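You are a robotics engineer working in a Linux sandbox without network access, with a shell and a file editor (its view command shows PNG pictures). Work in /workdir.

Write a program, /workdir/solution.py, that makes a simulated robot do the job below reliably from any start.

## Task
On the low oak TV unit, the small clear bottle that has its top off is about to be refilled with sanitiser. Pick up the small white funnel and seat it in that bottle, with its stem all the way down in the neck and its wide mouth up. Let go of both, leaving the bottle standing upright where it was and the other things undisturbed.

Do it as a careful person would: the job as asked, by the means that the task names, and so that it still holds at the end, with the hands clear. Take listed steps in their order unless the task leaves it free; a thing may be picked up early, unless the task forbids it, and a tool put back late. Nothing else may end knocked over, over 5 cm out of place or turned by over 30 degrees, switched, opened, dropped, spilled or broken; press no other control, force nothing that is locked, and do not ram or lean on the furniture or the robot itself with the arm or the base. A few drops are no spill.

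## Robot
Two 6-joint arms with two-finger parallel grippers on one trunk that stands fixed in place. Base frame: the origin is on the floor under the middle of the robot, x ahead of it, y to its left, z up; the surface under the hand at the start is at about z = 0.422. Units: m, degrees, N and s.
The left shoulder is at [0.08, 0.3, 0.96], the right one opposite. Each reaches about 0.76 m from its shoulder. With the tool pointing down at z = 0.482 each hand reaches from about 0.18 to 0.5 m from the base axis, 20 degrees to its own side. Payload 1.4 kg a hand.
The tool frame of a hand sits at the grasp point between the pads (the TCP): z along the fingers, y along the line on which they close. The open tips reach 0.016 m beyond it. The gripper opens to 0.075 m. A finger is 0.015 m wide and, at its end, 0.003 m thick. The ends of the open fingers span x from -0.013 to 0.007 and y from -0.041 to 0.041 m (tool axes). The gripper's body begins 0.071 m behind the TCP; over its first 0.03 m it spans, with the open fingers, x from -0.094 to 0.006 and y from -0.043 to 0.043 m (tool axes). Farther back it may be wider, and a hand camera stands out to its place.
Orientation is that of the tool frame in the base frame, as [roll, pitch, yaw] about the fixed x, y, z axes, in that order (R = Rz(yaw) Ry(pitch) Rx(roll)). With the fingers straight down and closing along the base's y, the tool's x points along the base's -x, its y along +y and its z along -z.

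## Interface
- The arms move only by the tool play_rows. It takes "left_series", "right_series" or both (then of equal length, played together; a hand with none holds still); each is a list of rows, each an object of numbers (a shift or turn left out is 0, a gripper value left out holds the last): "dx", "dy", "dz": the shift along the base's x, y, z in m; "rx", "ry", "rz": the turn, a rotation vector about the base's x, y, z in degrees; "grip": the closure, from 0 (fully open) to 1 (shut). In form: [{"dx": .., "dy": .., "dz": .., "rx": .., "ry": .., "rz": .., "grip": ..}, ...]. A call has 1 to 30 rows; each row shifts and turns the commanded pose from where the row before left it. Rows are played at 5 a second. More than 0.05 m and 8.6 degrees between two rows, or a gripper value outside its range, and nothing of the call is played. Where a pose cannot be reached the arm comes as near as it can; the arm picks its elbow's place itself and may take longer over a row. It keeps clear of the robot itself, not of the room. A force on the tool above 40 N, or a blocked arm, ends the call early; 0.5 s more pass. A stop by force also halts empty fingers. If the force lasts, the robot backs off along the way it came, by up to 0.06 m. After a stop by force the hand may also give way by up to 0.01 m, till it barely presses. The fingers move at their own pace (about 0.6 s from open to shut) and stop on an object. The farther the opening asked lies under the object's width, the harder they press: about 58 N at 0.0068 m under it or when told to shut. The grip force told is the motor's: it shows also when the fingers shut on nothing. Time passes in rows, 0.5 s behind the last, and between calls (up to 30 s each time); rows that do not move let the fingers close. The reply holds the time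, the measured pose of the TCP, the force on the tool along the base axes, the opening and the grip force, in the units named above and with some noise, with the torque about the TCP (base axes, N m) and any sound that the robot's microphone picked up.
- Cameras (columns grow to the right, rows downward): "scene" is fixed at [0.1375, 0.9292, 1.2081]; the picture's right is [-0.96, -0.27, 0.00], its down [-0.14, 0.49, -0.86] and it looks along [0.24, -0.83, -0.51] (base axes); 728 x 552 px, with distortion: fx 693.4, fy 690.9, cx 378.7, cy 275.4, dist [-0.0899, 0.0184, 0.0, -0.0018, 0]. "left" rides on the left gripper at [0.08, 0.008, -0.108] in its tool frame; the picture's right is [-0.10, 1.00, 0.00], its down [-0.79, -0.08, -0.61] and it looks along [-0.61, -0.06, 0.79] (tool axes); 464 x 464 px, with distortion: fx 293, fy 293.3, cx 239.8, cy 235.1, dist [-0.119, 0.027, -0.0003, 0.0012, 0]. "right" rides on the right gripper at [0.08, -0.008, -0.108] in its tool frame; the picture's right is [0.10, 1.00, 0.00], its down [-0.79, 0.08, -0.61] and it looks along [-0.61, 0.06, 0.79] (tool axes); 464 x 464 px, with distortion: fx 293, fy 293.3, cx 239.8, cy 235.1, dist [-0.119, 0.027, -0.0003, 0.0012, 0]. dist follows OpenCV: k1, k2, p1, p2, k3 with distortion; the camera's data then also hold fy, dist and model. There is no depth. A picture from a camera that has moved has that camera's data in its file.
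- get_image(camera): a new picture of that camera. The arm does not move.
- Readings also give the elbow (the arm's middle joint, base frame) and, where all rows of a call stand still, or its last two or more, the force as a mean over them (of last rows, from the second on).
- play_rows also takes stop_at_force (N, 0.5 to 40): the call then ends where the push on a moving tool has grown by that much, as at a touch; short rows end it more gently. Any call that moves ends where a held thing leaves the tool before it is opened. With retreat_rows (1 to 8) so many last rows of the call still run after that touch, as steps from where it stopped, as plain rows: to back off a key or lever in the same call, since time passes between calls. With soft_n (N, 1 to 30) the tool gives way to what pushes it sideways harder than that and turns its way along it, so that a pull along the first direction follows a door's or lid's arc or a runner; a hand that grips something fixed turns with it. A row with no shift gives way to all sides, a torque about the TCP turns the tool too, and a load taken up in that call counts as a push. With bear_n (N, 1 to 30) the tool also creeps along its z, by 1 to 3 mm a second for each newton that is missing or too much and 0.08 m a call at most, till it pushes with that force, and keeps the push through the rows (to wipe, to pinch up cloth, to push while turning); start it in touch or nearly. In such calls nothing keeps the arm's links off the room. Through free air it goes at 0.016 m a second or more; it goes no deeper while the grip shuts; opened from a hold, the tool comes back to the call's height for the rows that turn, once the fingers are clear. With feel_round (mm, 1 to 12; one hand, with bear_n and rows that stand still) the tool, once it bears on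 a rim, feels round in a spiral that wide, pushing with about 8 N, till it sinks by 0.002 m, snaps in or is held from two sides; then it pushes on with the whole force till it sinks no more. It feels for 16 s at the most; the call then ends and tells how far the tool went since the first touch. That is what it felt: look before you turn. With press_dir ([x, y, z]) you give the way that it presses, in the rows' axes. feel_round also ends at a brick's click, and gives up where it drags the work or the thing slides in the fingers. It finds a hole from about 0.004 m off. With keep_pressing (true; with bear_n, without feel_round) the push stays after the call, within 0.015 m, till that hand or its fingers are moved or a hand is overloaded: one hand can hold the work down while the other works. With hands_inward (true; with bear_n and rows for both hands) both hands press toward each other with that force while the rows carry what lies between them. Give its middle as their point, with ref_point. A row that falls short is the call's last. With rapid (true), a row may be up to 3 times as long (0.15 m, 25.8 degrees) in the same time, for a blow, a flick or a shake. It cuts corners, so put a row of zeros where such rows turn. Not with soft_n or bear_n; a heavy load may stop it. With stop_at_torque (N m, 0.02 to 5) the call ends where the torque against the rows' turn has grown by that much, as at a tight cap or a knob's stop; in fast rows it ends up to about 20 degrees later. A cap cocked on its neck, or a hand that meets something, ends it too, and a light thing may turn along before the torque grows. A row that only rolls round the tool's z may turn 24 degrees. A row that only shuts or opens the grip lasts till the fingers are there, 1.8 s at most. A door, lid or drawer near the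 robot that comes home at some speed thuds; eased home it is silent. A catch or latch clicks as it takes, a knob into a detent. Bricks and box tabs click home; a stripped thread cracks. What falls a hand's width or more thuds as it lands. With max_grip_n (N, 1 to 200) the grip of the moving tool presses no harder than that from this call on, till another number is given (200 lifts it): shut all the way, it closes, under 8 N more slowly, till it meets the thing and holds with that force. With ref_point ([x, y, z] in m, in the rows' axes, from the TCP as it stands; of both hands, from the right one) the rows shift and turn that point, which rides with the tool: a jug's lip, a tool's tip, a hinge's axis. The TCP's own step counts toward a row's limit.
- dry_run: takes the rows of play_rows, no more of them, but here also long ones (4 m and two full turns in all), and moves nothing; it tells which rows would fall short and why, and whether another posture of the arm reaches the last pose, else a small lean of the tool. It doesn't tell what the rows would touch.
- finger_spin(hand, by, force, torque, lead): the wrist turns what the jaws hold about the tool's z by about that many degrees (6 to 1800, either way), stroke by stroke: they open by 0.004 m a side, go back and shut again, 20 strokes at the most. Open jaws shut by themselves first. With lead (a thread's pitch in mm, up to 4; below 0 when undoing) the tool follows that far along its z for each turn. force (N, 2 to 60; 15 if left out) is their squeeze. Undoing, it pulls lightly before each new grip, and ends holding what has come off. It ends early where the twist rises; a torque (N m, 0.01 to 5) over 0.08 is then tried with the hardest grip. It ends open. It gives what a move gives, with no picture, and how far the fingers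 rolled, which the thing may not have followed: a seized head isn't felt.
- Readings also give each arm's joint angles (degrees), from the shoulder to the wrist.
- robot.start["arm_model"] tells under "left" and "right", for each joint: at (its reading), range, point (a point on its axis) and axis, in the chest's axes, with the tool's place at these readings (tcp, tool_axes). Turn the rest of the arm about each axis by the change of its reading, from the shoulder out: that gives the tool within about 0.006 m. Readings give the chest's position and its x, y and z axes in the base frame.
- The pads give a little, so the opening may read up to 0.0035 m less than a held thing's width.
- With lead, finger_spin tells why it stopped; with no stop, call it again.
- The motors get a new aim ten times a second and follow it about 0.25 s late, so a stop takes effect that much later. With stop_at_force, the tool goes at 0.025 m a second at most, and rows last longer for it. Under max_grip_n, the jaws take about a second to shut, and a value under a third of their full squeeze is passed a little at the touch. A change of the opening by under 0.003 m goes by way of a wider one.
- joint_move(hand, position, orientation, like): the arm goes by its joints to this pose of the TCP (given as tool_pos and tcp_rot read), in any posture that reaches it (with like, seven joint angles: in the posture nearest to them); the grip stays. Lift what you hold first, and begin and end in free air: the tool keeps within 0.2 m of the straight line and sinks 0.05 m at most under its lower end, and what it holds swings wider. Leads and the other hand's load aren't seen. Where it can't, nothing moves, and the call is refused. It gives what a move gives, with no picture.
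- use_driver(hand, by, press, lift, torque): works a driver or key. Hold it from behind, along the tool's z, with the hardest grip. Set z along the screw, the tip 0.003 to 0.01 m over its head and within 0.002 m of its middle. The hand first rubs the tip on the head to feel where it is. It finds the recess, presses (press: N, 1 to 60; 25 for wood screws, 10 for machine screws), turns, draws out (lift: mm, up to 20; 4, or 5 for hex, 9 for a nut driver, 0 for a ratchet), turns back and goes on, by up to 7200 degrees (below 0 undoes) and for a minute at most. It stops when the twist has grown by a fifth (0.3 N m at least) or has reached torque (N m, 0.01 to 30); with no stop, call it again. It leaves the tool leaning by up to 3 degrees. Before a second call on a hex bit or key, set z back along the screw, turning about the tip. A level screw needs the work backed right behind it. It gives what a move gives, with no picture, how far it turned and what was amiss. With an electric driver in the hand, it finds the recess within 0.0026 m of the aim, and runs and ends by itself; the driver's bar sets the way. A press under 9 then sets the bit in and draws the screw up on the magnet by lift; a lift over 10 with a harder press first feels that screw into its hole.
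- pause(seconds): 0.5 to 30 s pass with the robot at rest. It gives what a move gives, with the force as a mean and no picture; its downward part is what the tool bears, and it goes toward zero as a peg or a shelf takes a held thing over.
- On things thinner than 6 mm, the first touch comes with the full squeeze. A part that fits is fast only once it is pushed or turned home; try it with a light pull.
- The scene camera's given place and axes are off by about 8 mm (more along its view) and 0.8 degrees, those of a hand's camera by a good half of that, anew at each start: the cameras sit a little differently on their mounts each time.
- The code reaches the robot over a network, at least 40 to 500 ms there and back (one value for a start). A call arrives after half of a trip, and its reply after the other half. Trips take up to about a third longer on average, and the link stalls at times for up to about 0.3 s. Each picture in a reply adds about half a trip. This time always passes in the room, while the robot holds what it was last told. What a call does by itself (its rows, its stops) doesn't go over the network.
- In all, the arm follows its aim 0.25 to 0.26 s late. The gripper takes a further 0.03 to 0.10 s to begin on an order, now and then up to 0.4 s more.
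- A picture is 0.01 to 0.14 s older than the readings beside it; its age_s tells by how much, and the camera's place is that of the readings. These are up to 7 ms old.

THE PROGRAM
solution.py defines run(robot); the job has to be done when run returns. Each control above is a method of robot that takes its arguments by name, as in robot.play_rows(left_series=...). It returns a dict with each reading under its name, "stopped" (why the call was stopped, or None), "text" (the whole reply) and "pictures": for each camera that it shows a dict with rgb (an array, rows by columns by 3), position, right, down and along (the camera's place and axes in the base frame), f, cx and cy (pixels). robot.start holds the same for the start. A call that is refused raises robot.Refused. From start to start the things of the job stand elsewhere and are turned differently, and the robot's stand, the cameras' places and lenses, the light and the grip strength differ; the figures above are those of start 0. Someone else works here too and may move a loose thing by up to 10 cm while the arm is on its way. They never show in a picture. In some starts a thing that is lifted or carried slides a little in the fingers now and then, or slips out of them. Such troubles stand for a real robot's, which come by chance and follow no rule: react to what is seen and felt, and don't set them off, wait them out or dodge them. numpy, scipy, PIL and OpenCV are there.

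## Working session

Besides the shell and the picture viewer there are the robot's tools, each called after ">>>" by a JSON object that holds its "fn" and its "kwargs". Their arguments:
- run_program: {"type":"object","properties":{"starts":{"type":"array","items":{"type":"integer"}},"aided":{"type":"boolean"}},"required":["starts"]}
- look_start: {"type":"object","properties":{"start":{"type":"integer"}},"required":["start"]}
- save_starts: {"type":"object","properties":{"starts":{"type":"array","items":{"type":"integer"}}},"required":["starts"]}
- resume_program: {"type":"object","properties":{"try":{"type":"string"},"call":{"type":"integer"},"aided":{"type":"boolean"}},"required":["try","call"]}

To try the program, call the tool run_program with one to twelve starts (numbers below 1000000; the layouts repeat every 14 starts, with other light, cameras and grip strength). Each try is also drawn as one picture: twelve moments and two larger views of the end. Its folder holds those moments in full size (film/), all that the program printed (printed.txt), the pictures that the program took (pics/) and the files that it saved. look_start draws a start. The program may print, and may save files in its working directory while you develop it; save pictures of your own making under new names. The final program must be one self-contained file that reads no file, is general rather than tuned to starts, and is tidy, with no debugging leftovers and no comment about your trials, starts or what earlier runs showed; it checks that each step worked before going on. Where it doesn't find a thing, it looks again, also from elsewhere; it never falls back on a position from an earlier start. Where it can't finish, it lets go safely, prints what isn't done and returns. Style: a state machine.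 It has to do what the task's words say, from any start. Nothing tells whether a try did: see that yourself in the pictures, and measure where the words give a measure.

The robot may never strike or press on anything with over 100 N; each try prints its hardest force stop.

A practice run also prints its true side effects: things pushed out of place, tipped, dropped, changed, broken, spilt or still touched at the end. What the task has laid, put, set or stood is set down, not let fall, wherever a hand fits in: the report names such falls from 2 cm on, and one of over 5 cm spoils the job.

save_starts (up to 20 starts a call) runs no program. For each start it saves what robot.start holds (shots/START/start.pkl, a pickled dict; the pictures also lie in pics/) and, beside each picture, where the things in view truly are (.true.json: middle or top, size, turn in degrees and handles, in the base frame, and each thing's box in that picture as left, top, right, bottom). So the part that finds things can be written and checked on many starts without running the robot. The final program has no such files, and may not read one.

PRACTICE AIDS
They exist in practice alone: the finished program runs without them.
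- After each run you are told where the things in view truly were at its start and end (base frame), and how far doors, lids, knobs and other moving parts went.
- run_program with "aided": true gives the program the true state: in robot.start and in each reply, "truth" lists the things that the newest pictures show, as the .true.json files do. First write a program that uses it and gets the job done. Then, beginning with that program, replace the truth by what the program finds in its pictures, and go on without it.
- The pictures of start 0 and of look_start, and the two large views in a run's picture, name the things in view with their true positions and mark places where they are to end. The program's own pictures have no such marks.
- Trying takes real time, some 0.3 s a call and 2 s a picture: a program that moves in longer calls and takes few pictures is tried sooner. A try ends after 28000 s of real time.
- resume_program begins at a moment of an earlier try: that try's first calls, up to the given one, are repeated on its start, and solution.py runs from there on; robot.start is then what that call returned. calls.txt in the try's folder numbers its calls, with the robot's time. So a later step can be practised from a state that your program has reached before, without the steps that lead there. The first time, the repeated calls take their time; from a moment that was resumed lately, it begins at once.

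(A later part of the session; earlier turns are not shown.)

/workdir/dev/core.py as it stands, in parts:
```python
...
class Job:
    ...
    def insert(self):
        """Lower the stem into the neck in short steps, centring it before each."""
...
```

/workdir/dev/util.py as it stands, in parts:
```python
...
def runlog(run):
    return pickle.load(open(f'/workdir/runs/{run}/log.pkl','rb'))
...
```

```bash
cd /workdir && for r in 008_start13 008_start0; do echo "#### $r"; grep -v follow runs/$r/trace.txt | cut -c1-260; done
```

```text
#### 008_start13
== survey call 0 t=0 left [383.4 97.0 814.7] gap 74.9 held None
  room F [512.1 16.3 469.5][0.0 0.0] B [645.6 -105.8 513.0][0.0 0.0] ['[604.9 -41.8 546.0]', '[669.4 13.9 546.0]', '[425.0 -202.9 622.0]', '[425.0 -202.9 672.0]'] (-46, np.float64(0.642))  TF[504, 22, 445] t0 TB[639, -97] t0
== choose call 11 t=20 left [309.6 328.9 799.8] gap 74.9 held None
  cost total 8.4 rest 0.0
  plan ('right', 'B', '[3.7 -20.4 16.7]', '[-39.8 -53.0 -74.9]', 28, '[645.6 -105.8 534.0][0.0 0.0]')
== approach call 12 t=52 right [280.1 -301.2 801.3] gap 74.7 held None
  #14 find_near F 0.93 [499.3 31.2 476.6][-1.8 -4.1] d[-12.8 15.0 7.1]  TF[504, 22, 445] t0 TB[639, -97] t0
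== reach call 14 t=58 right [457.4 8.2 551.7] gap 74.7 held None
  cost total 4.9 rest 0.0
  plan ('right', 'A', '[-3.2 0.0 2.6]', '[-66.9 0.0 -74.3]', 42, '[630.3 -96.4 534.0][0.0 0.0]')
  #18 track F 0.94 [494.3 33.1 475.1][1.6 -1.9] d[-2.5 7.5 1.2]  TF[504, 22, 445] t0 TB[639, -97] t0
  #20 track F 0.03 [505.7 37.0 469.8][-2.1 -4.8] d[9.2 6.4 -5.3]  TF[480, -47, 435] t66 TB[639, -97] t0
== survey call 24 t=76 right [447.8 4.4 594.5] gap 75.0 held None
  room F [488.6 -51.5 444.2]<yaw -11 tilt 67> B [633.3 -93.5 513.0][0.0 0.0] ['[586.3 -30.1 546.0]', '[650.3 30.7 546.0]', '[434.2 -178.0 622.0]', '[434.2 -178.0 672.0]', '[687.2 54.5 546.0]', '[678.1 12.1 546.0]'] (-44, np.float64(0.633))  TF[480, -51, 435] t
== choose call 35 t=96 right [280.9 -300.6 801.0] gap 75.0 held None
  cost total 95.0 rest 74.2
  plan ('right', 'A', '[-1.4 0.0 8.4]', '[-100.0 0.0 -0.0]', 90, '[484.6 -77.6 444.2]<yaw 30 tilt 67>')
== approach call 35 t=96 right [280.9 -300.6 801.0] gap 75.0 held None
  #37 find_near F 0.94 [500.8 -42.2 445.0]<yaw -9 tilt 67> d[12.2 9.4 0.8]  TF[480, -51, 435] t67 TB[639, -97] t0
== reach call 37 t=130 right [468.5 -45.1 535.7] gap 75.0 held None
  cost total inf rest 0.0
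  plan None
== choose call 37 t=130 right [468.5 -45.1 535.7] gap 75.0 held None
  cost total inf rest 0.0
  plan None
== survey call 37 t=130 right [468.5 -45.1 535.7] gap 75.0 held None
  room F [493.7 -51.0 444.2]<yaw -13 tilt 67> B [629.9 -91.5 513.0][0.0 0.0] ['[587.0 -31.3 546.0]', '[650.4 27.1 546.0]', '[427.8 -193.0 622.0]', '[427.8 -193.0 672.0]'] (-44, np.float64(0.633))  TF[480, -51, 435] t67 TB[639, -97] t0
== choose call 54 t=172 right [280.2 -299.3 800.4] gap 75.0 held None
  cost total inf rest 0.0
  plan None
== survey call 54 t=172 right [280.2 -299.3 800.4] gap 75.0 held None
  room F [499.7 -48.0 444.2]<yaw -13 tilt 67> B [639.1 -87.4 513.0][0.0 0.0] ['[595.3 -28.0 546.0]', '[656.6 29.8 546.0]', '[429.8 -192.8 622.0]', '[429.8 -192.8 672.0]', '[680.9 10.1 546.0]'] (-44, np.float64(0.638))  TF[480, -51, 435] t67 TB[639, -97] t0
== choose call 71 t=234 right [280.1 -300.6 799.6] gap 75.0 held None
  cost total 75.9 rest 53.3
  plan ('right', 'A', '[-1.4 0.0 8.4]', '[-100.0 0.0 -0.0]', 90, '[481.3 -100.4 444.2]<yaw 30 tilt 67>')
== approach call 71 t=234 right [280.1 -300.6 799.6] gap 75.0 held None
  #73 find_near F 0.96 [501.7 -43.4 445.6]<yaw -8 tilt 65> d[2.1 4.6 1.4]  TF[480, -51, 435] t67 TB[639, -97] t0
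== reach call 73 t=270 right [478.2 -46.6 534.9] gap 75.0 held None
  cost total 76.9 rest 55.5
  plan ('right', 'A', '[-1.4 0.0 8.4]', '[-100.0 0.0 -0.0]', 90, '[483.4 -95.8 444.2]<yaw 30 tilt 67>')
  #77 track F 0.94 [502.1 -44.3 446.5]<yaw -9 tilt 65> d[0.4 -0.9 1.0]  TF[480, -51, 435] t67 TB[639, -97] t0
  #79 track F 0.94 [501.3 -45.7 446.0]<yaw -9 tilt 65> d[-0.8 -1.4 -0.5]  TF[480, -51, 435] t67 TB[639, -97] t0
  #81 track F 0.94 [500.6 -45.9 445.3]<yaw -9 tilt 65> d[-0.7 -0.2 -0.7]  TF[480, -51, 435] t67 TB[639, -97] t0
  #83 track F 0.78 [500.5 -45.5 444.9]<yaw -9 tilt 65> d[-0.1 0.4 -0.4]  TF[480, -51, 435] t67 TB[639, -97] t0
== grip call 83 t=285 right [495.0 -47.1 452.6] gap 61.1 held None
  grip miss [-0.0 1.7 0.9]
  #87 track F 0.79 [500.5 -44.9 445.2]<yaw -9 tilt 65> d[0.1 0.5 0.3]  TF[480, -51, 435] t67 TB[639, -97] t0
  grip miss [-0.1 0.7 -0.2]
  shut gap 0.0466
  #90 track F 0.91 [499.6 -44.3 463.5]<yaw -8 tilt 66> d[-1.7 -0.1 0.0]  TF[477, -51, 452] t68 TB[639, -97] t0
== carry call 90 t=293 right [496.3 -44.9 470.1] gap 46.6 held [-0.0 0.4 7.4]<yaw 179 tilt 88>
== choose call 90 t=293 right [496.3 -44.9 470.1] gap 46.6 held [-0.0 0.4 7.4]<yaw 179 tilt 88>
  cost total inf rest 0.0
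  plan None
== survey call 90 t=293 right [496.3 -44.9 470.1] gap 46.6 held [-0.0 0.4 7.4]<yaw 179 tilt 88>
  room F [725.4 56.1 444.2]<yaw 180 tilt 67> B [627.4 -93.1 513.0][0.0 0.0] ['[584.9 -33.7 546.0]', '[646.3 22.7 546.0]', '[436.9 -185.0 622.0]', '[436.9 -185.0 672.0]'] (-43, np.float64(0.638))  TF[265, -315, 798] t93 TB[639, -97] t0
== choose call 108 t=346 right [280.3 -300.6 800.2] gap 46.6 held [-0.0 0.4 7.4]<yaw 179 tilt 88>
  cost total inf rest 0.0
  plan None
Traceback (most recent call last):
  File "solution.py", line 1213, in run
    _run(_Spy(robot))
    ~~~~^^^^^^^^^^^^^
  File "solution.py", line 1157, in run
    Job(robot).run()
    ~~~~~~~~~~~~~~^^
  File "solution.py", line 908, in run
    trace("state", name=state.__name__, job=self)
    ~~~~~^^^^^^^^^^^^^^^^^^^^^^^^^^^^^^^^^^^^^^^^
  File "solution.py", line 1181, in trace
    if _COUNT.get("survey", 0) > _MAX_SURVEYS or _COUNT.get("insert", 0) > 3: raise RuntimeError("dev abort")
                                                                              ^^^^^^^^^^^^^^^^^^^^^^^^^^^^^^^
RuntimeError: dev abort

cpu 189
#### 008_start0
== survey call 0 t=0 left [439.9 289.4 799.3] gap 74.9 held None
  room F [543.4 139.3 469.5][0.0 0.0] B [495.1 -17.2 513.0][0.0 0.0] ['[572.9 -1.7 546.0]', '[635.7 59.9 546.0]', '[405.0 -164.1 622.0]', '[405.0 -164.1 672.0]', '[664.5 41.7 546.0]'] (-46, np.float64(0.598))  TF[536, 137, 445] t0 TB[486, -17] t0
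== choose call 11 t=20 left [310.6 330.1 799.7] gap 74.9 held None
  cost total 0.2 rest 0.0
  plan ('left', 'A', '[-3.2 0.0 2.6]', '[-55.9 0.0 -82.9]', 34, '[495.1 -17.2 534.0][0.0 0.0]')
== approach call 11 t=20 left [310.6 330.1 799.7] gap 74.9 held None
  #13 find_near F 0.98 [537.9 134.1 469.1][-3.7 1.2] d[-5.4 -5.1 -0.4]  TF[536, 137, 445] t0 TB[486, -17] t0
== reach call 13 t=52 left [513.4 148.7 551.0] gap 74.9 held None
  cost total 0.2 rest 0.0
  plan ('left', 'A', '[-3.2 0.0 2.6]', '[-50.0 0.0 -86.6]', 30, '[484.2 -20.6 534.0][0.0 0.0]')
  #17 track F 0.97 [532.3 136.6 467.5][-0.1 -0.1] d[-0.3 0.7 0.2]  TF[536, 137, 445] t0 TB[486, -17] t0
  #19 track F 0.98 [533.1 137.3 467.2][-0.2 0.1] d[1.0 0.9 -0.2]  TF[536, 137, 445] t0 TB[486, -17] t0
  #21 track F 0.96 [533.7 137.3 467.0][-0.0 0.1] d[0.7 -0.2 -0.2]  TF[536, 137, 445] t0 TB[486, -17] t0
  #23 track F 0.96 [533.9 136.5 467.1][-0.2 0.1] d[0.2 -0.8 0.1]  TF[536, 137, 445] t0 TB[486, -17] t0
== grip call 23 t=65 left [529.0 138.2 468.2] gap 60.9 held None
  grip miss [-0.7 -0.3 0.9]
  shut gap 0.046
  #26 track F 0.87 [534.7 137.1 486.2][0.0 0.3] d[0.7 -0.0 -0.3]  TF[535, 138, 464] t0 TB[486, -17] t0
== carry call 26 t=69 left [529.1 138.8 487.6] gap 46.0 held [-4.4 -0.1 4.1]<yaw 179 tilt 150>
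  #28 track F 0.96 [463.9 -18.5 614.6][0.3 0.3] d[0.4 -0.1 -0.3]  TF[467, -14, 593] t1 TB[486, -17] t0
  #28 find_near B 0.92 [483.1 -21.1 509.5][3.4 -0.4] d[-1.1 -0.5 -3.5]  TF[467, -14, 593] t1 TB[486, -17] t0
== insert call 28 t=74 left [457.8 -17.3 616.3] gap 46.0 held [-4.5 -0.1 4.6]<yaw 179 tilt 150>
  #30 track F 0.92 [489.0 -22.2 589.8][0.0 -0.2] d[0.2 -0.1 -0.1]  TF[489, -20, 568] t2 TB[486, -17] t0
  #30 track B 0.91 [489.8 -19.8 510.6][-0.1 0.0] d[0.3 2.2 -0.6]  TF[489, -20, 568] t2 TB[486, -17] t0
  insert height 0.058 miss [-0.7 -2.2 31.8]
  #32 track F 0.92 [487.5 -18.8 572.8][0.1 -0.4] d[0.1 0.0 -0.0]  TF[487, -16, 551] t3 TB[486, -17] t0
  #32 track B 0.91 [489.7 -20.1 511.1][-0.0 -0.0] d[-0.1 -0.4 0.6]  TF[487, -16, 551] t3 TB[486, -17] t0
  insert height 0.042 miss [-2.3 1.7 14.2]
  #37 track F 0.93 [489.1 -20.3 572.6][-0.1 0.0] d[0.0 -0.0 -0.0]  TF[489, -17, 551] t2 TB[486, -17] t0
  #37 track B 0.90 [489.4 -20.5 511.3][-0.1 -0.1] d[-0.3 -0.3 0.2]  TF[489, -17, 551] t2 TB[486, -17] t0
  insert height 0.042 miss [-0.2 0.2 13.8]
  drift miss [1.2 0.2 7.0]
  #42 track F 0.94 [488.7 -21.0 563.9][-0.0 0.2] d[-0.0 0.0 0.0]  TF[489, -18, 542] t2 TB[486, -17] t0
  #42 track B 0.92 [488.6 -20.6 511.6][-0.1 -0.1] d[-0.8 -0.2 0.3]  TF[489, -18, 542] t2 TB[486, -17] t0
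  insert height 0.032 miss [0.1 -0.5 4.8]
  drift miss [-0.4 0.1 -0.0]
  #44 track F 0.90 [487.9 -20.9 554.8][-0.1 0.3] d[0.1 0.0 -0.0]  TF[488, -17, 533] t2 TB[486, -17] t0
  #44 track B 0.91 [488.5 -21.2 511.5][0.1 -0.1] d[-0.1 -0.6 -0.1]  TF[488, -17, 533] t2 TB[486, -17] t0
  insert height 0.023 miss [-0.5 0.1 -0.0]
  drift miss [-1.6 2.2 -0.0]
  #48 track F 0.91 [488.0 -20.9 545.4][-0.5 0.6] d[0.0 -0.0 -0.0]  TF[488, -18, 524] t2 TB[487, -17] t0
  #48 track B 0.89 [488.6 -21.2 511.5][0.3 -0.2] d[0.1 0.0 0.1]  TF[488, -18, 524] t2 TB[487, -17] t0
  insert height 0.015 miss [-0.3 -0.1 -0.0]
  drift miss [0.9 -0.4 0.0]
  #51 track F 0.86 [488.5 -21.3 538.4][-0.2 0.6] d[0.3 -0.1 -0.2]  TF[488, -18, 517] t2 TB[487, -17] t0
  #51 track B 0.90 [489.0 -21.6 511.8][0.7 -0.5] d[0.4 -0.4 0.2]  TF[488, -18, 517] t2 TB[487, -17] t0
  insert height 0.007 miss [-0.4 -0.0 -0.0]
  drift miss [2.3 -1.4 0.0]
  #59 track F 0.81 [489.1 -21.5 536.6][0.2 0.4] d[-0.5 0.1 0.3]  TF[490, -18, 515] t3 TB[488, -18] t2
  #59 track B 0.90 [491.1 -22.5 511.6][2.2 -0.8] d[2.1 -0.9 -0.1]  TF[490, -18, 515] t3 TB[488, -18] t2
  insert height 0.001 miss [-2.1 0.7 0.0]
  #62 track F 0.86 [491.0 -22.8 536.7][0.1 0.8] d[0.1 -0.1 -0.0]  TF[491, -19, 515] t2 TB[489, -18] t3
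  #62 track B 0.90 [492.7 -23.7 512.0][2.9 -1.3] d[1.6 -1.2 0.3]  TF[491, -19, 515] t2 TB[489, -18] t3
  insert height 0.001 miss [-1.8 0.6 -0.0]
  #68 track F 0.66 [492.1 -24.8 537.8][3.0 -0.3] d[-0.0 -0.8 0.9]  TF[491, -21, 516] t4 TB[489, -19] t3
  #68 track B 0.93 [493.2 -24.9 512.5][2.9 -2.2] d[0.5 -1.2 0.5]  TF[491, -21, 516] t4 TB[489, -19] t3
  insert height 0.001 miss [-2.3 0.2 0.1]
  #70 track F 0.85 [494.1 -24.3 537.7][0.6 1.1] d[-0.2 0.9 -0.7]  TF[494, -21, 516] t3 TB[491, -19] t4
  #70 track B 0.89 [495.3 -25.2 512.4][4.5 -2.0] d[2.2 -0.3 -0.1]  TF[494, -21, 516] t3 TB[491, -19] t4
  insert height 0.001 miss [-1.5 0.4 0.0]
== check call 76 t=128 left [469.0 -18.6 618.6] gap 74.8 held None
  #77 track F 0.88 [486.0 -20.0 539.0][-2.5 2.6] d[-11.0 5.9 5.7]  TF[488, -18, 515] t3 TB[488, -17] t0
  #77 track B 0.99 [491.1 -21.9 511.1][-0.0 0.0] d[-4.2 3.3 -1.3]  TF[488, -18, 515] t3 TB[488, -17] t0
  check funnel [486.0 -20.0 539.0][-2.5 2.6] bottle [491.1 -21.9 511.1][-0.0 0.0]
== finish call 77 t=128 left [468.5 -18.9 618.5] gap 74.8 held None
cpu 33
```

```bash
cd /workdir && for r in 008_start10 008_start2 008_start6 008_start12; do echo "#### $r"; grep -v follow runs/$r/trace.txt | grep -v "#.*track" | cut -c1-230; grep "#.*track" runs/$r/trace.txt | tail -4 | cut -c1-200; done
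```

```text
#### 008_start10
== survey call 0 t=0 left [444.7 164.9 744.3] gap 75.0 held None
  room F [545.4 69.2 469.5][0.0 0.0] B [442.3 -164.8 513.0][0.0 0.0] ['[557.1 -75.0 546.0]', '[623.3 -17.3 546.0]', '[392.3 -238.5 622.0]', '[392.3 -238.5 672.0]'] (-46, np.float64(0.638))  TF[545, 70, 445] t0 TB[452, -163] t0
== choose call 11 t=20 left [311.4 330.9 799.1] gap 75.0 held None
  cost total 3.8 rest 0.0
  plan ('left', 'B', '[3.7 -20.4 16.7]', '[-39.8 -53.0 -74.9]', 28, '[442.3 -164.8 534.0][0.0 0.0]')
== approach call 11 t=20 left [311.4 330.9 799.1] gap 75.0 held None
  #13 find_near F 0.99 [547.5 65.4 468.2][-4.7 -1.4] d[2.0 -3.7 -1.3]  TF[545, 70, 445] t0 TB[452, -163] t0
== reach call 13 t=52 left [509.0 109.4 552.2] gap 75.0 held None
  cost total 3.5 rest 0.0
  plan ('left', 'B', '[3.7 -20.4 16.7]', '[-39.8 -53.0 -74.9]', 28, '[437.3 -170.6 534.0][0.0 0.0]')
== grip call 23 t=67 left [535.9 90.7 470.4] gap 22.0 held None
  grip miss [3.9 -2.0 0.2]
  grip miss [-0.1 0.1 0.4]
  shut gap 0.0037
== carry call 32 t=78 left [536.1 87.3 492.9] gap 3.8 held [4.3 -20.4 14.0]<yaw -137 tilt 143>
  #35 find_near B 0.93 [450.3 -171.8 513.1][2.0 -0.9] d[13.0 -1.2 0.1]  TF[418, -145, 589] t0 TB[452, -163] t0
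== insert call 35 t=85 left [419.3 -127.0 616.9] gap 3.8 held [4.5 -20.3 13.4]<yaw -137 tilt 143>
  insert height 0.058 miss [-5.4 -5.8 32.7]
  insert height 0.042 miss [-0.2 -1.5 18.1]
  insert height 0.042 miss [-0.3 -0.6 18.0]
  drift miss [1.4 -2.0 6.1]
  insert height 0.032 miss [0.4 -0.1 7.9]
  drift miss [2.8 -2.5 -0.0]
  insert height 0.023 miss [1.5 -0.3 -0.0]
  insert height 0.023 miss [-0.1 0.2 0.4]
  drift miss [-3.7 5.0 0.4]
  insert height 0.015 miss [-1.2 1.8 0.1]
  insert height 0.015 miss [-1.6 1.1 0.1]
  insert height 0.015 miss [-1.6 0.9 0.0]
  insert height 0.015 miss [-1.5 0.9 0.0]
  drift miss [-1.5 0.3 0.0]
  insert height 0.007 miss [-1.7 0.8 0.0]
  insert height 0.007 miss [-1.5 0.8 0.0]
  insert height 0.007 miss [-1.3 0.6 0.0]
  insert height 0.007 miss [-1.5 0.7 -0.0]
  drift miss [1.1 0.1 -0.0]
  insert height 0.001 miss [-1.5 0.8 0.0]
  insert height 0.001 miss [-1.3 0.7 0.0]
  insert height 0.001 miss [-1.4 0.6 0.0]
  insert height 0.001 miss [-1.3 0.6 0.0]
== check call 127 t=185 left [442.0 -121.0 606.6] gap 75.1 held None
  check funnel [455.0 -171.2 541.5][0.7 5.3] bottle [456.9 -174.9 516.1][-0.1 0.2]
== finish call 128 t=185 left [441.7 -121.5 607.0] gap 75.1 held None
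cpu 32
  #122 track F 0.91 [463.8 -180.1 540.4][1.8 1.7] d[-0.1 0.0 -0.1]  TF[461, -175, 516] t4 TB[457, -171] t7
  #122 track B 0.97 [464.3 -181.4 516.0][5.0 -5.3] d[0.4 -0.4 -0.6]  TF[461, -175, 516] t4 TB[457, -171] t7
  #128 track F 0.87 [455.0 -171.2 541.5][0.7 5.3] d[-11.1 12.2 4.7]  TF[453, -167, 515] t4 TB[454, -167] t0
  #128 track B 0.99 [456.9 -174.9 516.1][-0.1 0.2] d[-7.4 6.6 0.1]  TF[453, -167, 515] t4 TB[454, -167] t0
#### 008_start2
== survey call 0 t=0 left [449.5 245.4 740.5] gap 74.7 held None
  room F [537.2 108.9 469.5][0.0 0.0] B [627.6 -87.9 513.0][0.0 0.0] ['[631.2 52.8 546.0]', '[569.4 -6.7 546.0]', '[395.7 -161.8 622.0]', '[395.7 -161.8 672.0]'] (-48, np.float64(0.578))  TF[530, 112, 445] t0 TB[621, -85] t0
== choose call 11 t=20 left [311.0 328.6 801.5] gap 74.7 held None
  cost total 15.8 rest 15.7
  plan ('left', 'A', '[-3.2 0.0 2.6]', '[-61.6 0.0 -78.8]', 38, '[480.6 0.6 469.5][0.0 0.0]')
== approach call 11 t=20 left [311.0 328.6 801.5] gap 74.7 held None
  #13 find_near F 0.97 [530.5 107.7 459.7][-0.9 2.7] d[-6.6 -1.2 -9.8]  TF[530, 112, 445] t0 TB[621, -85] t0
== reach call 13 t=55 left [509.5 123.3 548.5] gap 74.7 held None
  cost total 15.0 rest 15.0
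  plan ('left', 'A', '[-3.2 0.0 2.6]', '[-61.6 0.0 -78.8]', 38, '[486.7 30.7 469.5][0.0 0.0]')
== survey call 23 t=75 left [485.2 138.4 580.8] gap 75.1 held None
  room F [471.2 83.5 444.2]<yaw 123 tilt 67> B [629.7 -86.3 513.0][0.0 0.0] ['[638.1 59.9 546.0]', '[575.6 0.4 546.0]', '[393.1 -166.0 622.0]', '[393.1 -166.0 672.0]'] (-48, np.float64(0.582))  TF[470, 62, 435] t67 TB[621, -85] t0
== choose call 34 t=95 left [311.4 327.5 800.1] gap 75.1 held None
  cost total 18.7 rest 16.9
  plan ('left', 'A', '[-1.4 0.0 8.4]', '[50.0 0.0 -86.6]', -30, '[438.2 14.2 444.2]<yaw 150 tilt 67>')
== approach call 34 t=95 left [311.4 327.5 800.1] gap 75.1 held None
  #36 find_near F 0.97 [454.1 75.3 437.5]<yaw 123 tilt 69> d[-17.0 -8.2 -6.6]  TF[470, 62, 435] t67 TB[621, -85] t0
== reach call 36 t=129 left [456.5 113.3 530.8] gap 75.1 held None
  cost total 17.1 rest 13.6
  plan ('left', 'B', '[1.6 20.4 17.6]', '[-26.2 53.0 -80.7]', 18, '[442.4 37.9 469.5][0.0 0.0]')
== grip call 46 t=151 left [452.7 67.7 454.3] gap 21.4 held None
  grip miss [2.0 -3.1 -1.0]
  grip miss [-0.5 -0.5 -0.3]
  shut gap 0.004
== carry call 52 t=158 left [451.6 64.3 475.8] gap 4.0 held [0.4 20.9 15.6]<yaw 119 tilt 151>
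== set_down call 55 t=167 left [396.5 43.0 558.6] gap 4.0 held [0.4 20.8 16.0]<yaw 120 tilt 151>
== survey call 65 t=182 left [398.5 37.2 542.9] gap 75.2 held None
  room F [458.3 32.4 469.5][0.0 0.0] B [646.8 -82.8 513.0][0.0 0.0] ['[576.4 -7.0 546.0]', '[639.3 53.1 546.0]', '[398.3 -166.4 622.0]', '[398.3 -166.4 672.0]'] (-46, np.float64(0.598))  TF[446, 36, 445] t0 TB[621, -85] t0
== choose call 76 t=202 left [310.2 331.3 800.9] gap 75.2 held None
  cost total 8.2 rest 0.0
  plan ('right', 'B', '[3.7 -20.4 16.7]', '[-39.8 -53.0 -74.9]', 28, '[646.8 -82.8 534.0][0.0 0.0]')
== approach call 77 t=227 right [280.7 -300.2 799.7] gap 74.9 held None
  #79 find_near F 0.99 [447.4 40.6 464.9][-2.0 -6.6] d[-10.8 8.2 -4.6]  TF[446, 36, 445] t0 TB[621, -85] t0
== reach call 79 t=233 right [403.8 27.4 553.0] gap 74.9 held None
  cost total 4.4 rest 0.0
  plan ('right', 'A', '[-3.2 0.0 2.6]', '[-76.6 0.0 -64.3]', 50, '[632.9 -84.9 534.0][0.0 0.0]')
== grip call 89 t=248 right [440.9 34.4 460.2] gap 61.0 held None
  grip miss [-1.4 -1.0 0.7]
  shut gap 0.0449
== carry call 92 t=252 right [441.0 34.3 479.7] gap 44.9 held [-6.8 -0.2 4.6]<yaw -180 tilt 130>
  #95 find_near B 0.87 [625.4 -84.2 507.8][0.2 -0.2] d[-7.5 0.7 -5.2]  TF[600, -106, 593] t3 TB[621, -85] t0
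== insert call 95 t=261 right [595.5 -112.5 608.6] gap 44.9 held [-6.7 -0.2 4.6]<yaw 180 tilt 130>
  insert height 0.058 miss [1.5 -4.1 29.8]
  insert height 0.042 miss [-3.3 -2.5 12.1]
  insert height 0.042 miss [-1.1 -0.3 13.0]
  drift miss [-2.7 -0.3 4.9]
  insert height 0.032 miss [-1.3 0.3 3.9]
  insert height 0.032 miss [-1.3 -1.3 3.0]
  insert height 0.032 miss [-1.2 -1.5 2.7]
  insert height 0.032 miss [-0.6 -1.1 3.2]
  drift miss [0.5 -0.2 0.0]
  insert height 0.023 miss [-0.8 -0.5 -0.0]
  drift miss [-1.4 -0.6 -0.0]
  insert height 0.015 miss [-1.8 -0.2 -0.0]
  insert height 0.015 miss [-1.0 -0.8 -0.0]
  insert height 0.015 miss [-0.6 -0.9 -0.0]
  drift miss [-0.6 -0.1 -0.0]
  insert height 0.007 miss [-1.5 -0.9 -0.0]
  insert height 0.007 miss [-0.6 -0.5 -0.0]
  drift miss [3.8 0.4 0.1]
  insert height 0.001 miss [-1.4 -1.3 -0.0]
  insert height 0.001 miss [-1.5 -1.3 -0.0]
  insert height 0.001 miss [-1.5 -1.4 -0.0]
  insert height 0.001 miss [-1.5 -1.3 -0.0]
== check call 188 t=363 right [587.7 -108.0 600.2] gap 75.0 held None
  check funnel [621.7 -87.4 534.8][-5.2 -2.5] bottle [627.2 -83.7 509.1][0.3 0.1]
== finish call 189 t=363 right [586.7 -108.6 599.4] gap 75.0 held None
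cpu 106
  #182 track F 0.82 [626.6 -81.5 533.3][-0.7 -1.2] d[0.1 0.1 -0.1]  TF[624, -80, 516] t1 TB[623, -82] t3
  #182 track B 0.91 [628.4 -79.7 509.0][2.8 3.7] d[0.3 1.0 0.1]  TF[624, -80, 516] t1 TB[623, -82] t3
  #189 track F 0.83 [621.7 -87.4 534.8][-5.2 -2.5] d[-7.7 -9.0 4.9]  TF[622, -84, 515] t3 TB[622, -84] t0
  #189 track B 1.00 [627.2 -83.7 509.1][0.3 0.1] d[-1.2 -4.0 0.2]  TF[622, -84, 515] t3 TB[622, -84] t0
#### 008_start6
== survey call 0 t=0 left [357.2 169.6 805.7] gap 75.0 held None
  room F [477.0 67.5 469.5][0.0 0.0] B [416.0 -106.0 513.0][0.0 0.0] ['[589.8 20.3 546.0]', '[528.6 -33.7 546.0]', '[373.8 -199.9 622.0]', '[373.8 -199.9 672.0]'] (-44, np.float64(0.598))  TF[473, 64, 445] t0 TB[414, -107] t0
== choose call 11 t=21 left [310.3 328.7 799.0] gap 75.0 held None
  cost total 1.6 rest 0.0
  plan ('left', 'A', '[-3.2 0.0 2.6]', '[-71.9 0.0 -69.5]', 46, '[416.0 -106.0 534.0][0.0 0.0]')
== approach call 11 t=21 left [310.3 328.7 799.0] gap 75.0 held None
  #13 find_near F 0.89 [473.3 60.2 465.8][-2.2 1.2] d[-3.7 -7.3 -3.7]  TF[473, 64, 445] t0 TB[414, -107] t0
== reach call 13 t=54 left [444.4 88.8 546.8] gap 75.0 held None
  cost total 1.6 rest 0.0
  plan ('left', 'A', '[-3.2 0.0 2.6]', '[-71.9 0.0 -69.5]', 46, '[409.2 -111.7 534.0][0.0 0.0]')
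== grip call 23 t=68 left [472.1 60.9 461.2] gap 60.9 held None
  grip miss [0.4 -0.2 -2.4]
  shut gap 0.0468
== carry call 26 t=72 left [471.9 60.9 480.3] gap 46.8 held [-3.4 -0.4 0.7]<yaw -180 tilt 134>
  #28 find_near B 0.81 [411.5 -112.5 510.5][0.2 -2.5] d[2.3 -0.8 -2.5]  TF[416, -69, 594] t0 TB[414, -107] t0
== insert call 28 t=78 left [415.9 -74.3 610.8] gap 46.8 held [-2.8 -0.5 -0.5]<yaw 180 tilt 135>
  insert height 0.058 miss [-1.1 0.4 33.1]
  insert height 0.042 miss [-0.2 0.7 16.5]
  drift miss [0.3 0.2 6.4]
  insert height 0.032 miss [-0.6 -2.8 6.1]
  insert height 0.032 miss [1.1 -0.2 3.9]
  drift miss [0.3 -0.8 -0.0]
  insert height 0.023 miss [0.9 5.3 0.1]
  insert height 0.023 miss [-0.7 -2.8 0.0]
  insert height 0.023 miss [-0.6 -2.7 0.1]
  insert height 0.023 miss [-0.5 -2.7 0.2]
  drift miss [-1.0 2.6 -0.1]
== choose call 84 t=156 left [419.0 -84.8 639.1] gap 45.8 held [-4.0 -0.6 0.2]<yaw 178 tilt 163>
  cost total 18.2 rest 13.8
  plan ('left', 'A', '[-4.0 -0.6 0.2]', '[-30.0 1.1 -95.4]', 17, '[473.8 59.6 469.5][0.0 0.0]')
== carry call 84 t=156 left [419.0 -84.8 639.1] gap 45.8 held [-4.0 -0.6 0.2]<yaw 178 tilt 163>
== set_down call 86 t=163 left [468.2 77.9 551.0] gap 45.8 held [-2.5 -0.4 -1.9]<yaw 177 tilt 163>
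== survey call 96 t=178 left [475.7 66.3 545.3] gap 74.9 held None
  room F [474.7 60.2 469.5][0.0 0.0] B [405.7 -110.1 513.0][0.0 0.0] ['[379.4 -197.9 622.0]', '[379.4 -197.9 672.0]', '[583.0 13.2 546.0]', '[520.3 -41.1 546.0]', '[631.9 58.0 546.0]', '[551.8 -14.4 546.0]', '[613.6 -1.2 546.0]'] 
== choose call 107 t=199 left [311.1 329.7 799.2] gap 74.9 held None
  cost total 1.9 rest 0.0
  plan ('left', 'A', '[-3.2 0.0 2.6]', '[-71.9 0.0 -69.5]', 46, '[405.7 -110.1 534.0][0.0 0.0]')
== approach call 107 t=199 left [311.1 329.7 799.2] gap 74.9 held None
  #109 find_near F 0.82 [481.7 55.6 466.9][-3.5 1.9] d[7.0 -4.5 -2.6]  TF[479, 61, 445] t0 TB[414, -107] t0
== reach call 109 t=228 left [442.3 81.4 547.4] gap 74.9 held None
  cost total 2.0 rest 0.0
  plan ('left', 'A', '[-3.2 0.0 2.6]', '[-71.9 0.0 -69.5]', 46, '[407.8 -112.0 534.0][0.0 0.0]')
== grip call 119 t=241 left [476.8 58.8 459.9] gap 62.1 held None
  grip miss [-2.2 -0.6 -1.7]
  shut gap 0.0458
== carry call 122 t=245 left [477.2 58.0 480.2] gap 45.8 held [-7.4 -0.5 1.1]<yaw -180 tilt 134>
  #124 find_near B 0.80 [411.3 -112.8 510.0][0.0 -2.7] d[3.5 -0.8 -3.0]  TF[417, -70, 592] t2 TB[414, -107] t0
== insert call 124 t=252 left [417.7 -72.6 606.4] gap 45.6 held [-7.5 -1.2 1.8]<yaw -179 tilt 123>
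  insert height 0.058 miss [-0.9 -8.7 35.5]
  insert height 0.042 miss [-1.3 1.2 14.6]
  insert height 0.042 miss [0.4 -1.6 13.7]
  insert height 0.042 miss [-0.5 -0.4 13.0]
  drift miss [-3.3 1.4 4.7]
  insert height 0.032 miss [1.7 -1.4 4.6]
  insert height 0.032 miss [0.5 0.5 3.5]
  drift miss [2.2 -1.4 0.1]
  insert height 0.023 miss [2.1 -1.0 0.1]
  insert height 0.023 miss [1.8 -1.0 0.2]
  insert height 0.023 miss [1.7 -0.6 0.1]
  insert height 0.023 miss [1.6 -0.6 0.1]
  drift miss [-4.7 4.4 -0.3]
  insert height 0.015 miss [-0.5 1.1 -0.1]
  insert height 0.015 miss [-0.1 0.2 -0.0]
  drift miss [-2.0 1.8 -0.2]
  insert height 0.007 miss [-0.3 0.7 -0.1]
  drift miss [-0.1 0.6 -0.0]
  insert height 0.001 miss [-0.1 -0.3 0.0]
== check call 190 t=341 left [417.9 -79.2 602.0] gap 75.2 held None
  check funnel [411.5 -110.0 537.5][-3.6 3.4] bottle [412.2 -113.2 512.9][0.2 0.8]
== finish call 191 t=341 left [417.7 -79.0 602.1] gap 75.2 held None
cpu 84
  #186 track F 0.80 [410.1 -111.3 534.5][-3.8 3.2] d[-0.1 -0.3 -0.1]  TF[413, -105, 515] t5 TB[413, -105] t1
  #186 track B 0.90 [411.8 -112.3 511.2][-0.2 0.7] d[-0.2 1.1 -0.0]  TF[413, -105, 515] t5 TB[413, -105] t1
  #191 track F 0.69 [411.5 -110.0 537.5][-3.6 3.4] d[-0.2 2.1 5.2]  TF[413, -106, 515] t5 TB[413, -106] t0
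  #191 track B 0.92 [412.2 -113.2 512.9][0.2 0.8] d[0.4 -0.9 1.6]  TF[413, -106, 515] t5 TB[413, -106] t0
#### 008_start12
== survey call 0 t=0 left [399.5 202.5 751.6] gap 75.0 held None
  room F [415.1 30.8 469.5][0.0 0.0] B [331.9 -25.9 513.0][0.0 0.0] ['[596.4 21.9 546.0]', '[364.6 -197.2 622.0]', '[364.6 -197.2 672.0]', '[531.2 -34.8 546.0]'] (-46, np.float64(0.588))  TF[412, 25, 445] t0 TB[330, -32] t0
== choose call 11 t=20 left [310.6 327.9 797.9] gap 75.0 held None
  cost total 0.5 rest 0.0
  plan ('left', 'A', '[-3.2 0.0 2.6]', '[-43.8 0.0 -89.9]', 26, '[331.9 -25.9 534.0][0.0 0.0]')
== approach call 11 t=20 left [310.6 327.9 797.9] gap 75.0 held None
  #13 find_near F 0.95 [410.4 17.2 469.7][0.9 5.1] d[-4.7 -13.7 0.2]  TF[412, 25, 445] t0 TB[330, -32] t0
== reach call 13 t=54 left [418.1 54.0 555.2] gap 75.0 held None
  cost total 0.7 rest 0.0
  plan ('left', 'A', '[-3.2 0.0 2.6]', '[-50.0 0.0 -86.6]', 30, '[328.5 -31.7 534.0][0.0 0.0]')
== grip call 23 t=66 left [410.0 26.4 466.7] gap 60.6 held None
  grip miss [-1.1 1.1 1.2]
  grip miss [0.1 1.1 -0.4]
  grip miss [-0.7 -0.1 -0.3]
  shut gap 0.046
== carry call 34 t=78 left [412.4 25.4 486.5] gap 46.0 held [-5.1 -0.8 3.6]<yaw 179 tilt 150>
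  #36 find_near B 0.94 [326.0 -28.6 506.9][3.0 -4.3] d[-2.5 3.1 -6.1]  TF[313, -14, 599] t3 TB[330, -32] t0
== insert call 36 t=83 left [309.1 -10.3 617.1] gap 46.0 held [-5.2 -0.7 4.0]<yaw 179 tilt 150>
  insert height 0.058 miss [0.1 -1.7 32.9]
  insert height 0.042 miss [-1.9 -0.3 13.4]
  insert height 0.042 miss [0.2 -0.6 13.8]
  drift miss [1.7 -1.6 5.9]
  insert height 0.032 miss [0.2 -0.1 3.9]
  drift miss [0.7 -0.0 -0.0]
  insert height 0.023 miss [0.2 -0.3 -0.0]
  drift miss [-1.1 1.5 0.0]
  insert height 0.015 miss [0.6 -0.5 -0.0]
  drift miss [-0.2 -0.3 0.0]
  insert height 0.007 miss [0.2 0.1 -0.0]
  drift miss [0.3 -0.4 -0.0]
  insert height 0.001 miss [0.8 -1.0 0.0]
  insert height 0.001 miss [0.7 -1.1 -0.0]
  insert height 0.001 miss [0.5 -0.8 -0.0]
== check call 81 t=133 left [308.6 -5.6 609.5] gap 75.1 held None
  check funnel [329.5 -33.8 536.2][0.5 0.2] bottle [330.4 -36.0 510.9][0.3 0.2]
== finish call 82 t=133 left [308.5 -5.5 609.6] gap 75.1 held None
cpu 34
  #77 track F 0.79 [332.2 -34.4 532.2][1.0 0.1] d[-0.2 0.3 0.3]  TF[330, -32, 515] t2 TB[330, -32] t0
  #77 track B 0.99 [331.4 -33.6 509.6][0.4 -0.2] d[0.2 -0.0 -0.0]  TF[330, -32, 515] t2 TB[330, -32] t0
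  #82 track F 0.74 [329.5 -33.8 536.2][0.5 0.2] d[-2.1 -0.1 5.6]  TF[330, -32, 515] t2 TB[330, -32] t0
  #82 track B 0.99 [330.4 -36.0 510.9][0.3 0.2] d[-0.9 -2.3 1.3]  TF[330, -32, 515] t2 TB[330, -32] t0
```

```bash
cd /workdir && ls runs/008_start13 runs/008_start13/film; cat runs/008_start13/calls.txt | head -5
```

```text
runs/008_start13:
calls.txt
film
film.png
log.pkl
pics
printed.txt
solution.py
trace.txt

runs/008_start13/film:
00_0s.png
01_20s.png
02_52s.png
03_71s.png
04_96s.png
05_130s.png
06_159s.png
07_172s.png
08_226s.png
09_285s.png
10_319s.png
11_346s.png
1 3.2 s play_rows
2 3.3 s get_image
3 6.3 s play_rows
4 6.3 s get_image
5 10.1 s play_rows
```

View /workdir/runs/008_start13/film.png

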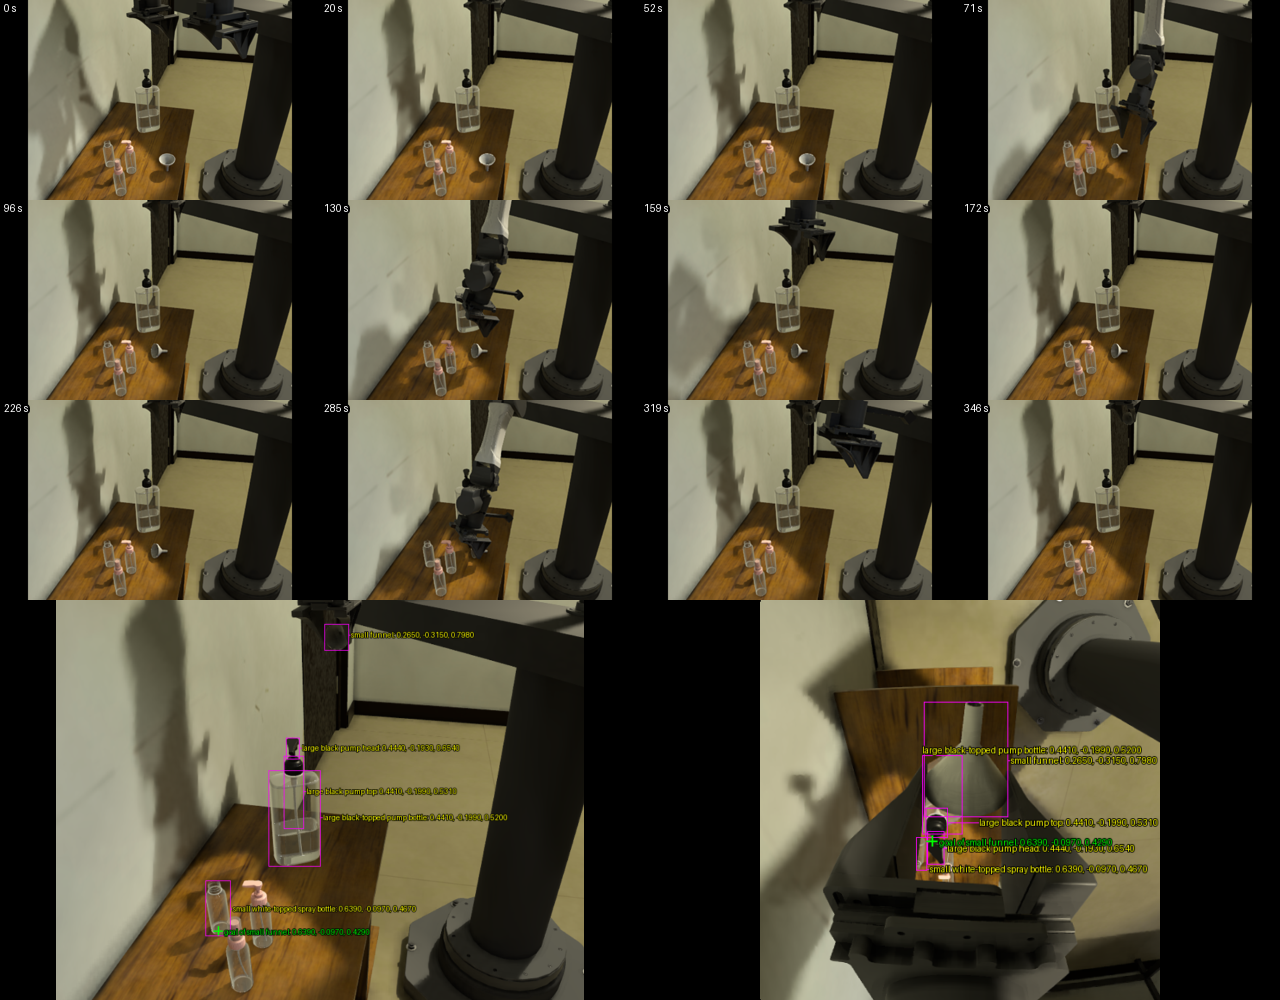

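```bash
cd /workdir && cat dev/t_lying.py dev/t_plan.py dev/mont.py; python3 - <<'E'
import sys;sys.path.insert(0,'dev')
from util import *
L=runlog('008_start10')
for t in L['log'][121][2]['truth']: print(t)
print(L['log'][120][2]['text'])
E
pip list 2>/dev/null | head -30
```

```text
from t_plan import *
rng=np.random.default_rng(0)
SP=np.radians(np.arange(0,360,4.))
def feas(room,arm,F,gap,g,tmin):
    best=[]
    for sl in np.radians(np.arange(-60,150,7.)):
        hold=Pose(np.array([-.002,0,g]),hold_at(sl).axis)
        rots=frame_along(F.axis)@turn(SP[:,None]*UP)@frame_along(hold.axis).T; pos=F.pos-rots@hold.pos
        j,sp=arm.solve(pos,rots); ok=arm.can_take(j,sp-.005)&(rots[:,2,2]<0)
        if not ok.any(): continue
        C,Rr=arm.balls(j[ok],gap); tz=(C[...,2]-Rr-TABLE_Z); n=2*len(FINGER_FRAME)
        good=(tz[:,:n].min(1)>tmin)&(tz[:,n:].min(1)>.01)&(room.clearance(C,Rr)>.008)
        for r,s_ in zip(rots[ok][good],sp[ok][good]): best.append((np.degrees(sl),abs(np.degrees(np.arcsin(r[2,1]))),s_))
    return np.array(best).reshape(-1,3)
def cases(per=25):
    for s in range(14):
        room,arms=trueroom(s); aw,w=room.wall; k=0; F0=room.funnel.pos*LEVEL
        while k<per:
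            p=F0+bearing(rng.uniform(0,6.28))*rng.uniform(.05,.1)
            if p@aw<w-.345 or min(length((p-q)*LEVEL) for q in [t.top for t in room.posts]+[room.bottle.pos])<.05: continue
            k+=1; L=lying(rng.uniform(0,6.28)); yield s,room,arms,Pose(L.pos+p,L.axis)
if __name__=='__main__':
    print(trueroom(0)[1][0].links*1000,trueroom(0)[1][0].wrist*1000)
    out=[]
    for s,room,arms,F in cases():
        d=min(length((F.pos-a.base)*LEVEL) for a in arms); row=[s,d]
        for gap,g,tm in((.075,.003,.004),(.058,.008,.003),(.054,.011,0.)):
            b=np.vstack([feas(room,a,F,gap,g,tm) for a in arms]); row+=[len(b)>0,((b[:,0]>10)&(b[:,0]<62)).any()]
        out.append(row)
    out=np.array(out,float); np.set_printoptions(precision=2)
    print('all',out[:,2:].mean(0))
    for lo in np.arange(.3,.68,.03):
        m=(out[:,1]>lo)&(out[:,1]<=lo+.03)
        if m.any(): print('%.2f'%lo,m.sum(),out[m,2:].mean(0))
from util import *
import core
core.trace=lambda *a,**k:None
class R: pass
def trueroom(s):
    d,T=load(s); r=R(); r.start=d
    arms=[Arm(r,'left'),Arm(r,'right')]
    room=Room.__new__(Room)
    room.funnel=Pose(at_height(np.array(T[FN]['centre']),.469),UP); room.bottle=Pose(at_height(np.array(T[BN]['centre']),.513),UP)
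    P=np.array(T['large black-topped pump bottle']['centre'])
    room.posts=[Post(at_height(P,.622),.045),Post(at_height(P,.672),.035)]+[Post(at_height(np.array(T[n]['centre']),.546),.018) for n in('small pink-topped lotion bottle','small pink-topped spray bottle') if n in T]
    aw=bearing(np.radians(-45.)); room.wall=(aw,P@aw+.19)
    return room,arms
if __name__=='__main__':
  for s in range(14):
    try: room,arms=trueroom(s)
    except KeyError as e: print(s,e); continue
    t=time.time(); leg=plan(room,arms); t=time.time()-t
    if not leg: print(s,None); continue
    o=''
    for tg in(room.funnel,leg.target):
        c=pose_costs(room,leg.arm,leg.hold,tg);pos,rot=best_pose(room,leg.arm,leg.hold,tg);j,sp=leg.arm.solve(pos,rot)
        o+=' | cost %.1f spare %.0f gap %.0f j %s'%(c.min(),sp*1000,1000*room.clearance(*leg.arm.balls(j,.075),spare_bottle=tg.pos[2]<.5),np.degrees(j).round())
    print(s,leg.arm.name,round(np.degrees(np.arccos(-leg.hold.axis[2]))),(leg.target.pos*1000).round(),'%.1fs'%t,o)
  for a in arms:
    for n in range(3):
        j,sp=a.solve(*lookout(a,n));print(a.name,n,np.degrees(j),a.can_take(j,sp),room.clearance(*a.balls(j,.075)))
import sys,cv2,numpy as np
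def mont(ims,out,cols=3,size=None):
    if size: ims=[cv2.resize(i,size,interpolation=cv2.INTER_CUBIC if size[0]>i.shape[1] else cv2.INTER_AREA) for i in ims]
    h=max(i.shape[0] for i in ims);w=max(i.shape[1] for i in ims)
    rows=(len(ims)+cols-1)//cols
    M=np.zeros((rows*h,cols*w,3),np.uint8)
    for k,i in enumerate(ims): M[k//cols*h:k//cols*h+i.shape[0],k%cols*w:k%cols*w+i.shape[1]]=i
    cv2.imwrite(out,M)
if __name__=='__main__':
    mont([cv2.imread(f) for f in sys.argv[3:]],sys.argv[1],int(sys.argv[2]))
{'name': 'small funnel', 'centre': [0.461, -0.175, 0.516], 'size': [0.048, 0.046, 0.047], 'yaw': 142.0, 'tilt': 4, 'foot_top_z': [0.49, 0.541]}
{'name': 'small white-topped spray bottle', 'centre': [0.457, -0.171, 0.469], 'size': [0.031, 0.031, 0.091], 'yaw': 140.0, 'tilt': 7, 'foot_top_z': [0.421, 0.516]}
{'name': 'large black-topped pump bottle', 'centre': [0.405, -0.234, 0.52], 'size': [0.086, 0.054, 0.197], 'yaw': 165.0, 'tilt': 0, 'foot_top_z': [0.422, 0.619]}
{'name': 'large black pump top', 'centre': [0.405, -0.234, 0.531], 'size': [0.033, 0.033, 0.197], 'yaw': 165.0, 'tilt': 0, 'foot_top_z': [0.432, 0.63]}
{'name': 'small pink pump', 'centre': [0.565, -0.075, 0.533], 'handles': [[0.561, -0.072, 0.537]], 'moves': 'slides', 'axis': [0.0, 0.0, -1.0], 'now': -0.0, 'shut_open': [0.0, 0.006]}
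{'name': 'pink pump top', 'centre': [0.561, -0.072, 0.474], 'size': [0.023, 0.023, 0.092], 'yaw': -41.0, 'tilt': 0, 'foot_top_z': [0.428, 0.52]}
{'name': 'large black pump head', 'centre': [0.409, -0.229, 0.654], 'handles': [[0.405, -0.234, 0.663]], 'moves': 'slides', 'axis': [0.0, 0.0, -1.0], 'now': -0.0, 'shut_open': [0.0, 0.014]}
{'name': 'small pink-topped lotion bottle', 'centre': [0.561, -0.072, 0.467], 'size': [0.031, 0.031, 0.091], 'yaw': -41.0, 'tilt': 0, 'foot_top_z': [0.422, 0.513]}
{'name': 'pink spray button', 'centre': [0.623, -0.014, 0.533], 'handles': [[0.623, -0.014, 0.54]], 'moves': 'slides', 'axis': [0.0, 0.0, -1.0], 'now': -0.0, 'shut_open': [0.0, 0.005]}
{'name': 'clear spray cover', 'centre': [0.623, -0.014, 0.529], 'size': [0.019, 0.018, 0.028], 'yaw': -35.0, 'tilt': 0, 'foot_top_z': [0.515, 0.543]}
{'name': 'pink spray top', 'centre': [0.623, -0.014, 0.475], 'size': [0.023, 0.023, 0.094], 'yaw': -35.0, 'tilt': 0, 'foot_top_z': [0.428, 0.522]}
{'name': 'small pink-topped spray bottle', 'centre': [0.623, -0.014, 0.467], 'size': [0.031, 0.031, 0.091], 'yaw': -35.0, 'tilt': 0, 'foot_top_z': [0.422, 0.513]}
{'name': 'white spray button', 'centre': [0.725, 0.021, 0.432], 'handles': [[0.72, 0.026, 0.431]], 'moves': 'slides', 'axis': [0.69, -0.72, 0.06], 'now': -0.0, 'shut_open': [0.0, 0.005]}
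{'name': 'clear spray cover', 'centre': [0.728, 0.018, 0.432], 'size': [0.019, 0.018, 0.028], 'yaw': -135.0, 'tilt': 94, 'foot_top_z': [0.42, 0.444]}
{'name': 'white spray top', 'centre': [0.766, -0.02, 0.436], 'size': [0.023, 0.023, 0.094], 'yaw': -135.0, 'tilt': 94, 'foot_top_z': [0.419, 0.452]}
clock: 176.4
left_tool_pos: [0.467, -0.1561, 0.5437]
left_tcp_rot: [-154.5, 29.1, 179.4]
left_force: [-1.0, 0.1, 1.7]
left_mean force: [-1.88, 1.88, 1.94]
left_ft_torque: [-0.02, 0.03, -0.02]
left_finger_gap: 0.0038
left_grip_force: 4.2
left_joint angles: [45.8, 107.3, 0.0, 26.7, 8.1, 90.4, 38.3]
left_elbow: [0.2518, 0.1064, 0.8841]
right_tool_pos: [0.2785, -0.2995, 0.802]
right_tcp_rot: [-178.5, -2.2, -139.9]
right_force: [0.0, 0.9, -0.8]
right_mean force: [0.13, 0.27, -0.26]
right_ft_torque: [0.02, 0.0, -0.02]
right_finger_gap: 0.0752
right_grip_force: 0.1
right_joint angles: [8.1, 12.8, 0.0, 135.6, 32.7, 92.4, -32.0]
right_elbow: [0.1382, -0.2908, 1.2165]
left joints allow a turn about the tool's z of: [20.0, -80.0]
chest position: [-0.0001, 0.0001, 0.96]
chest axes: [[1.0, 0.0, 0.0], [0.0, 1.0, 0.0], [0.0, 0.0, 1.0]]
```

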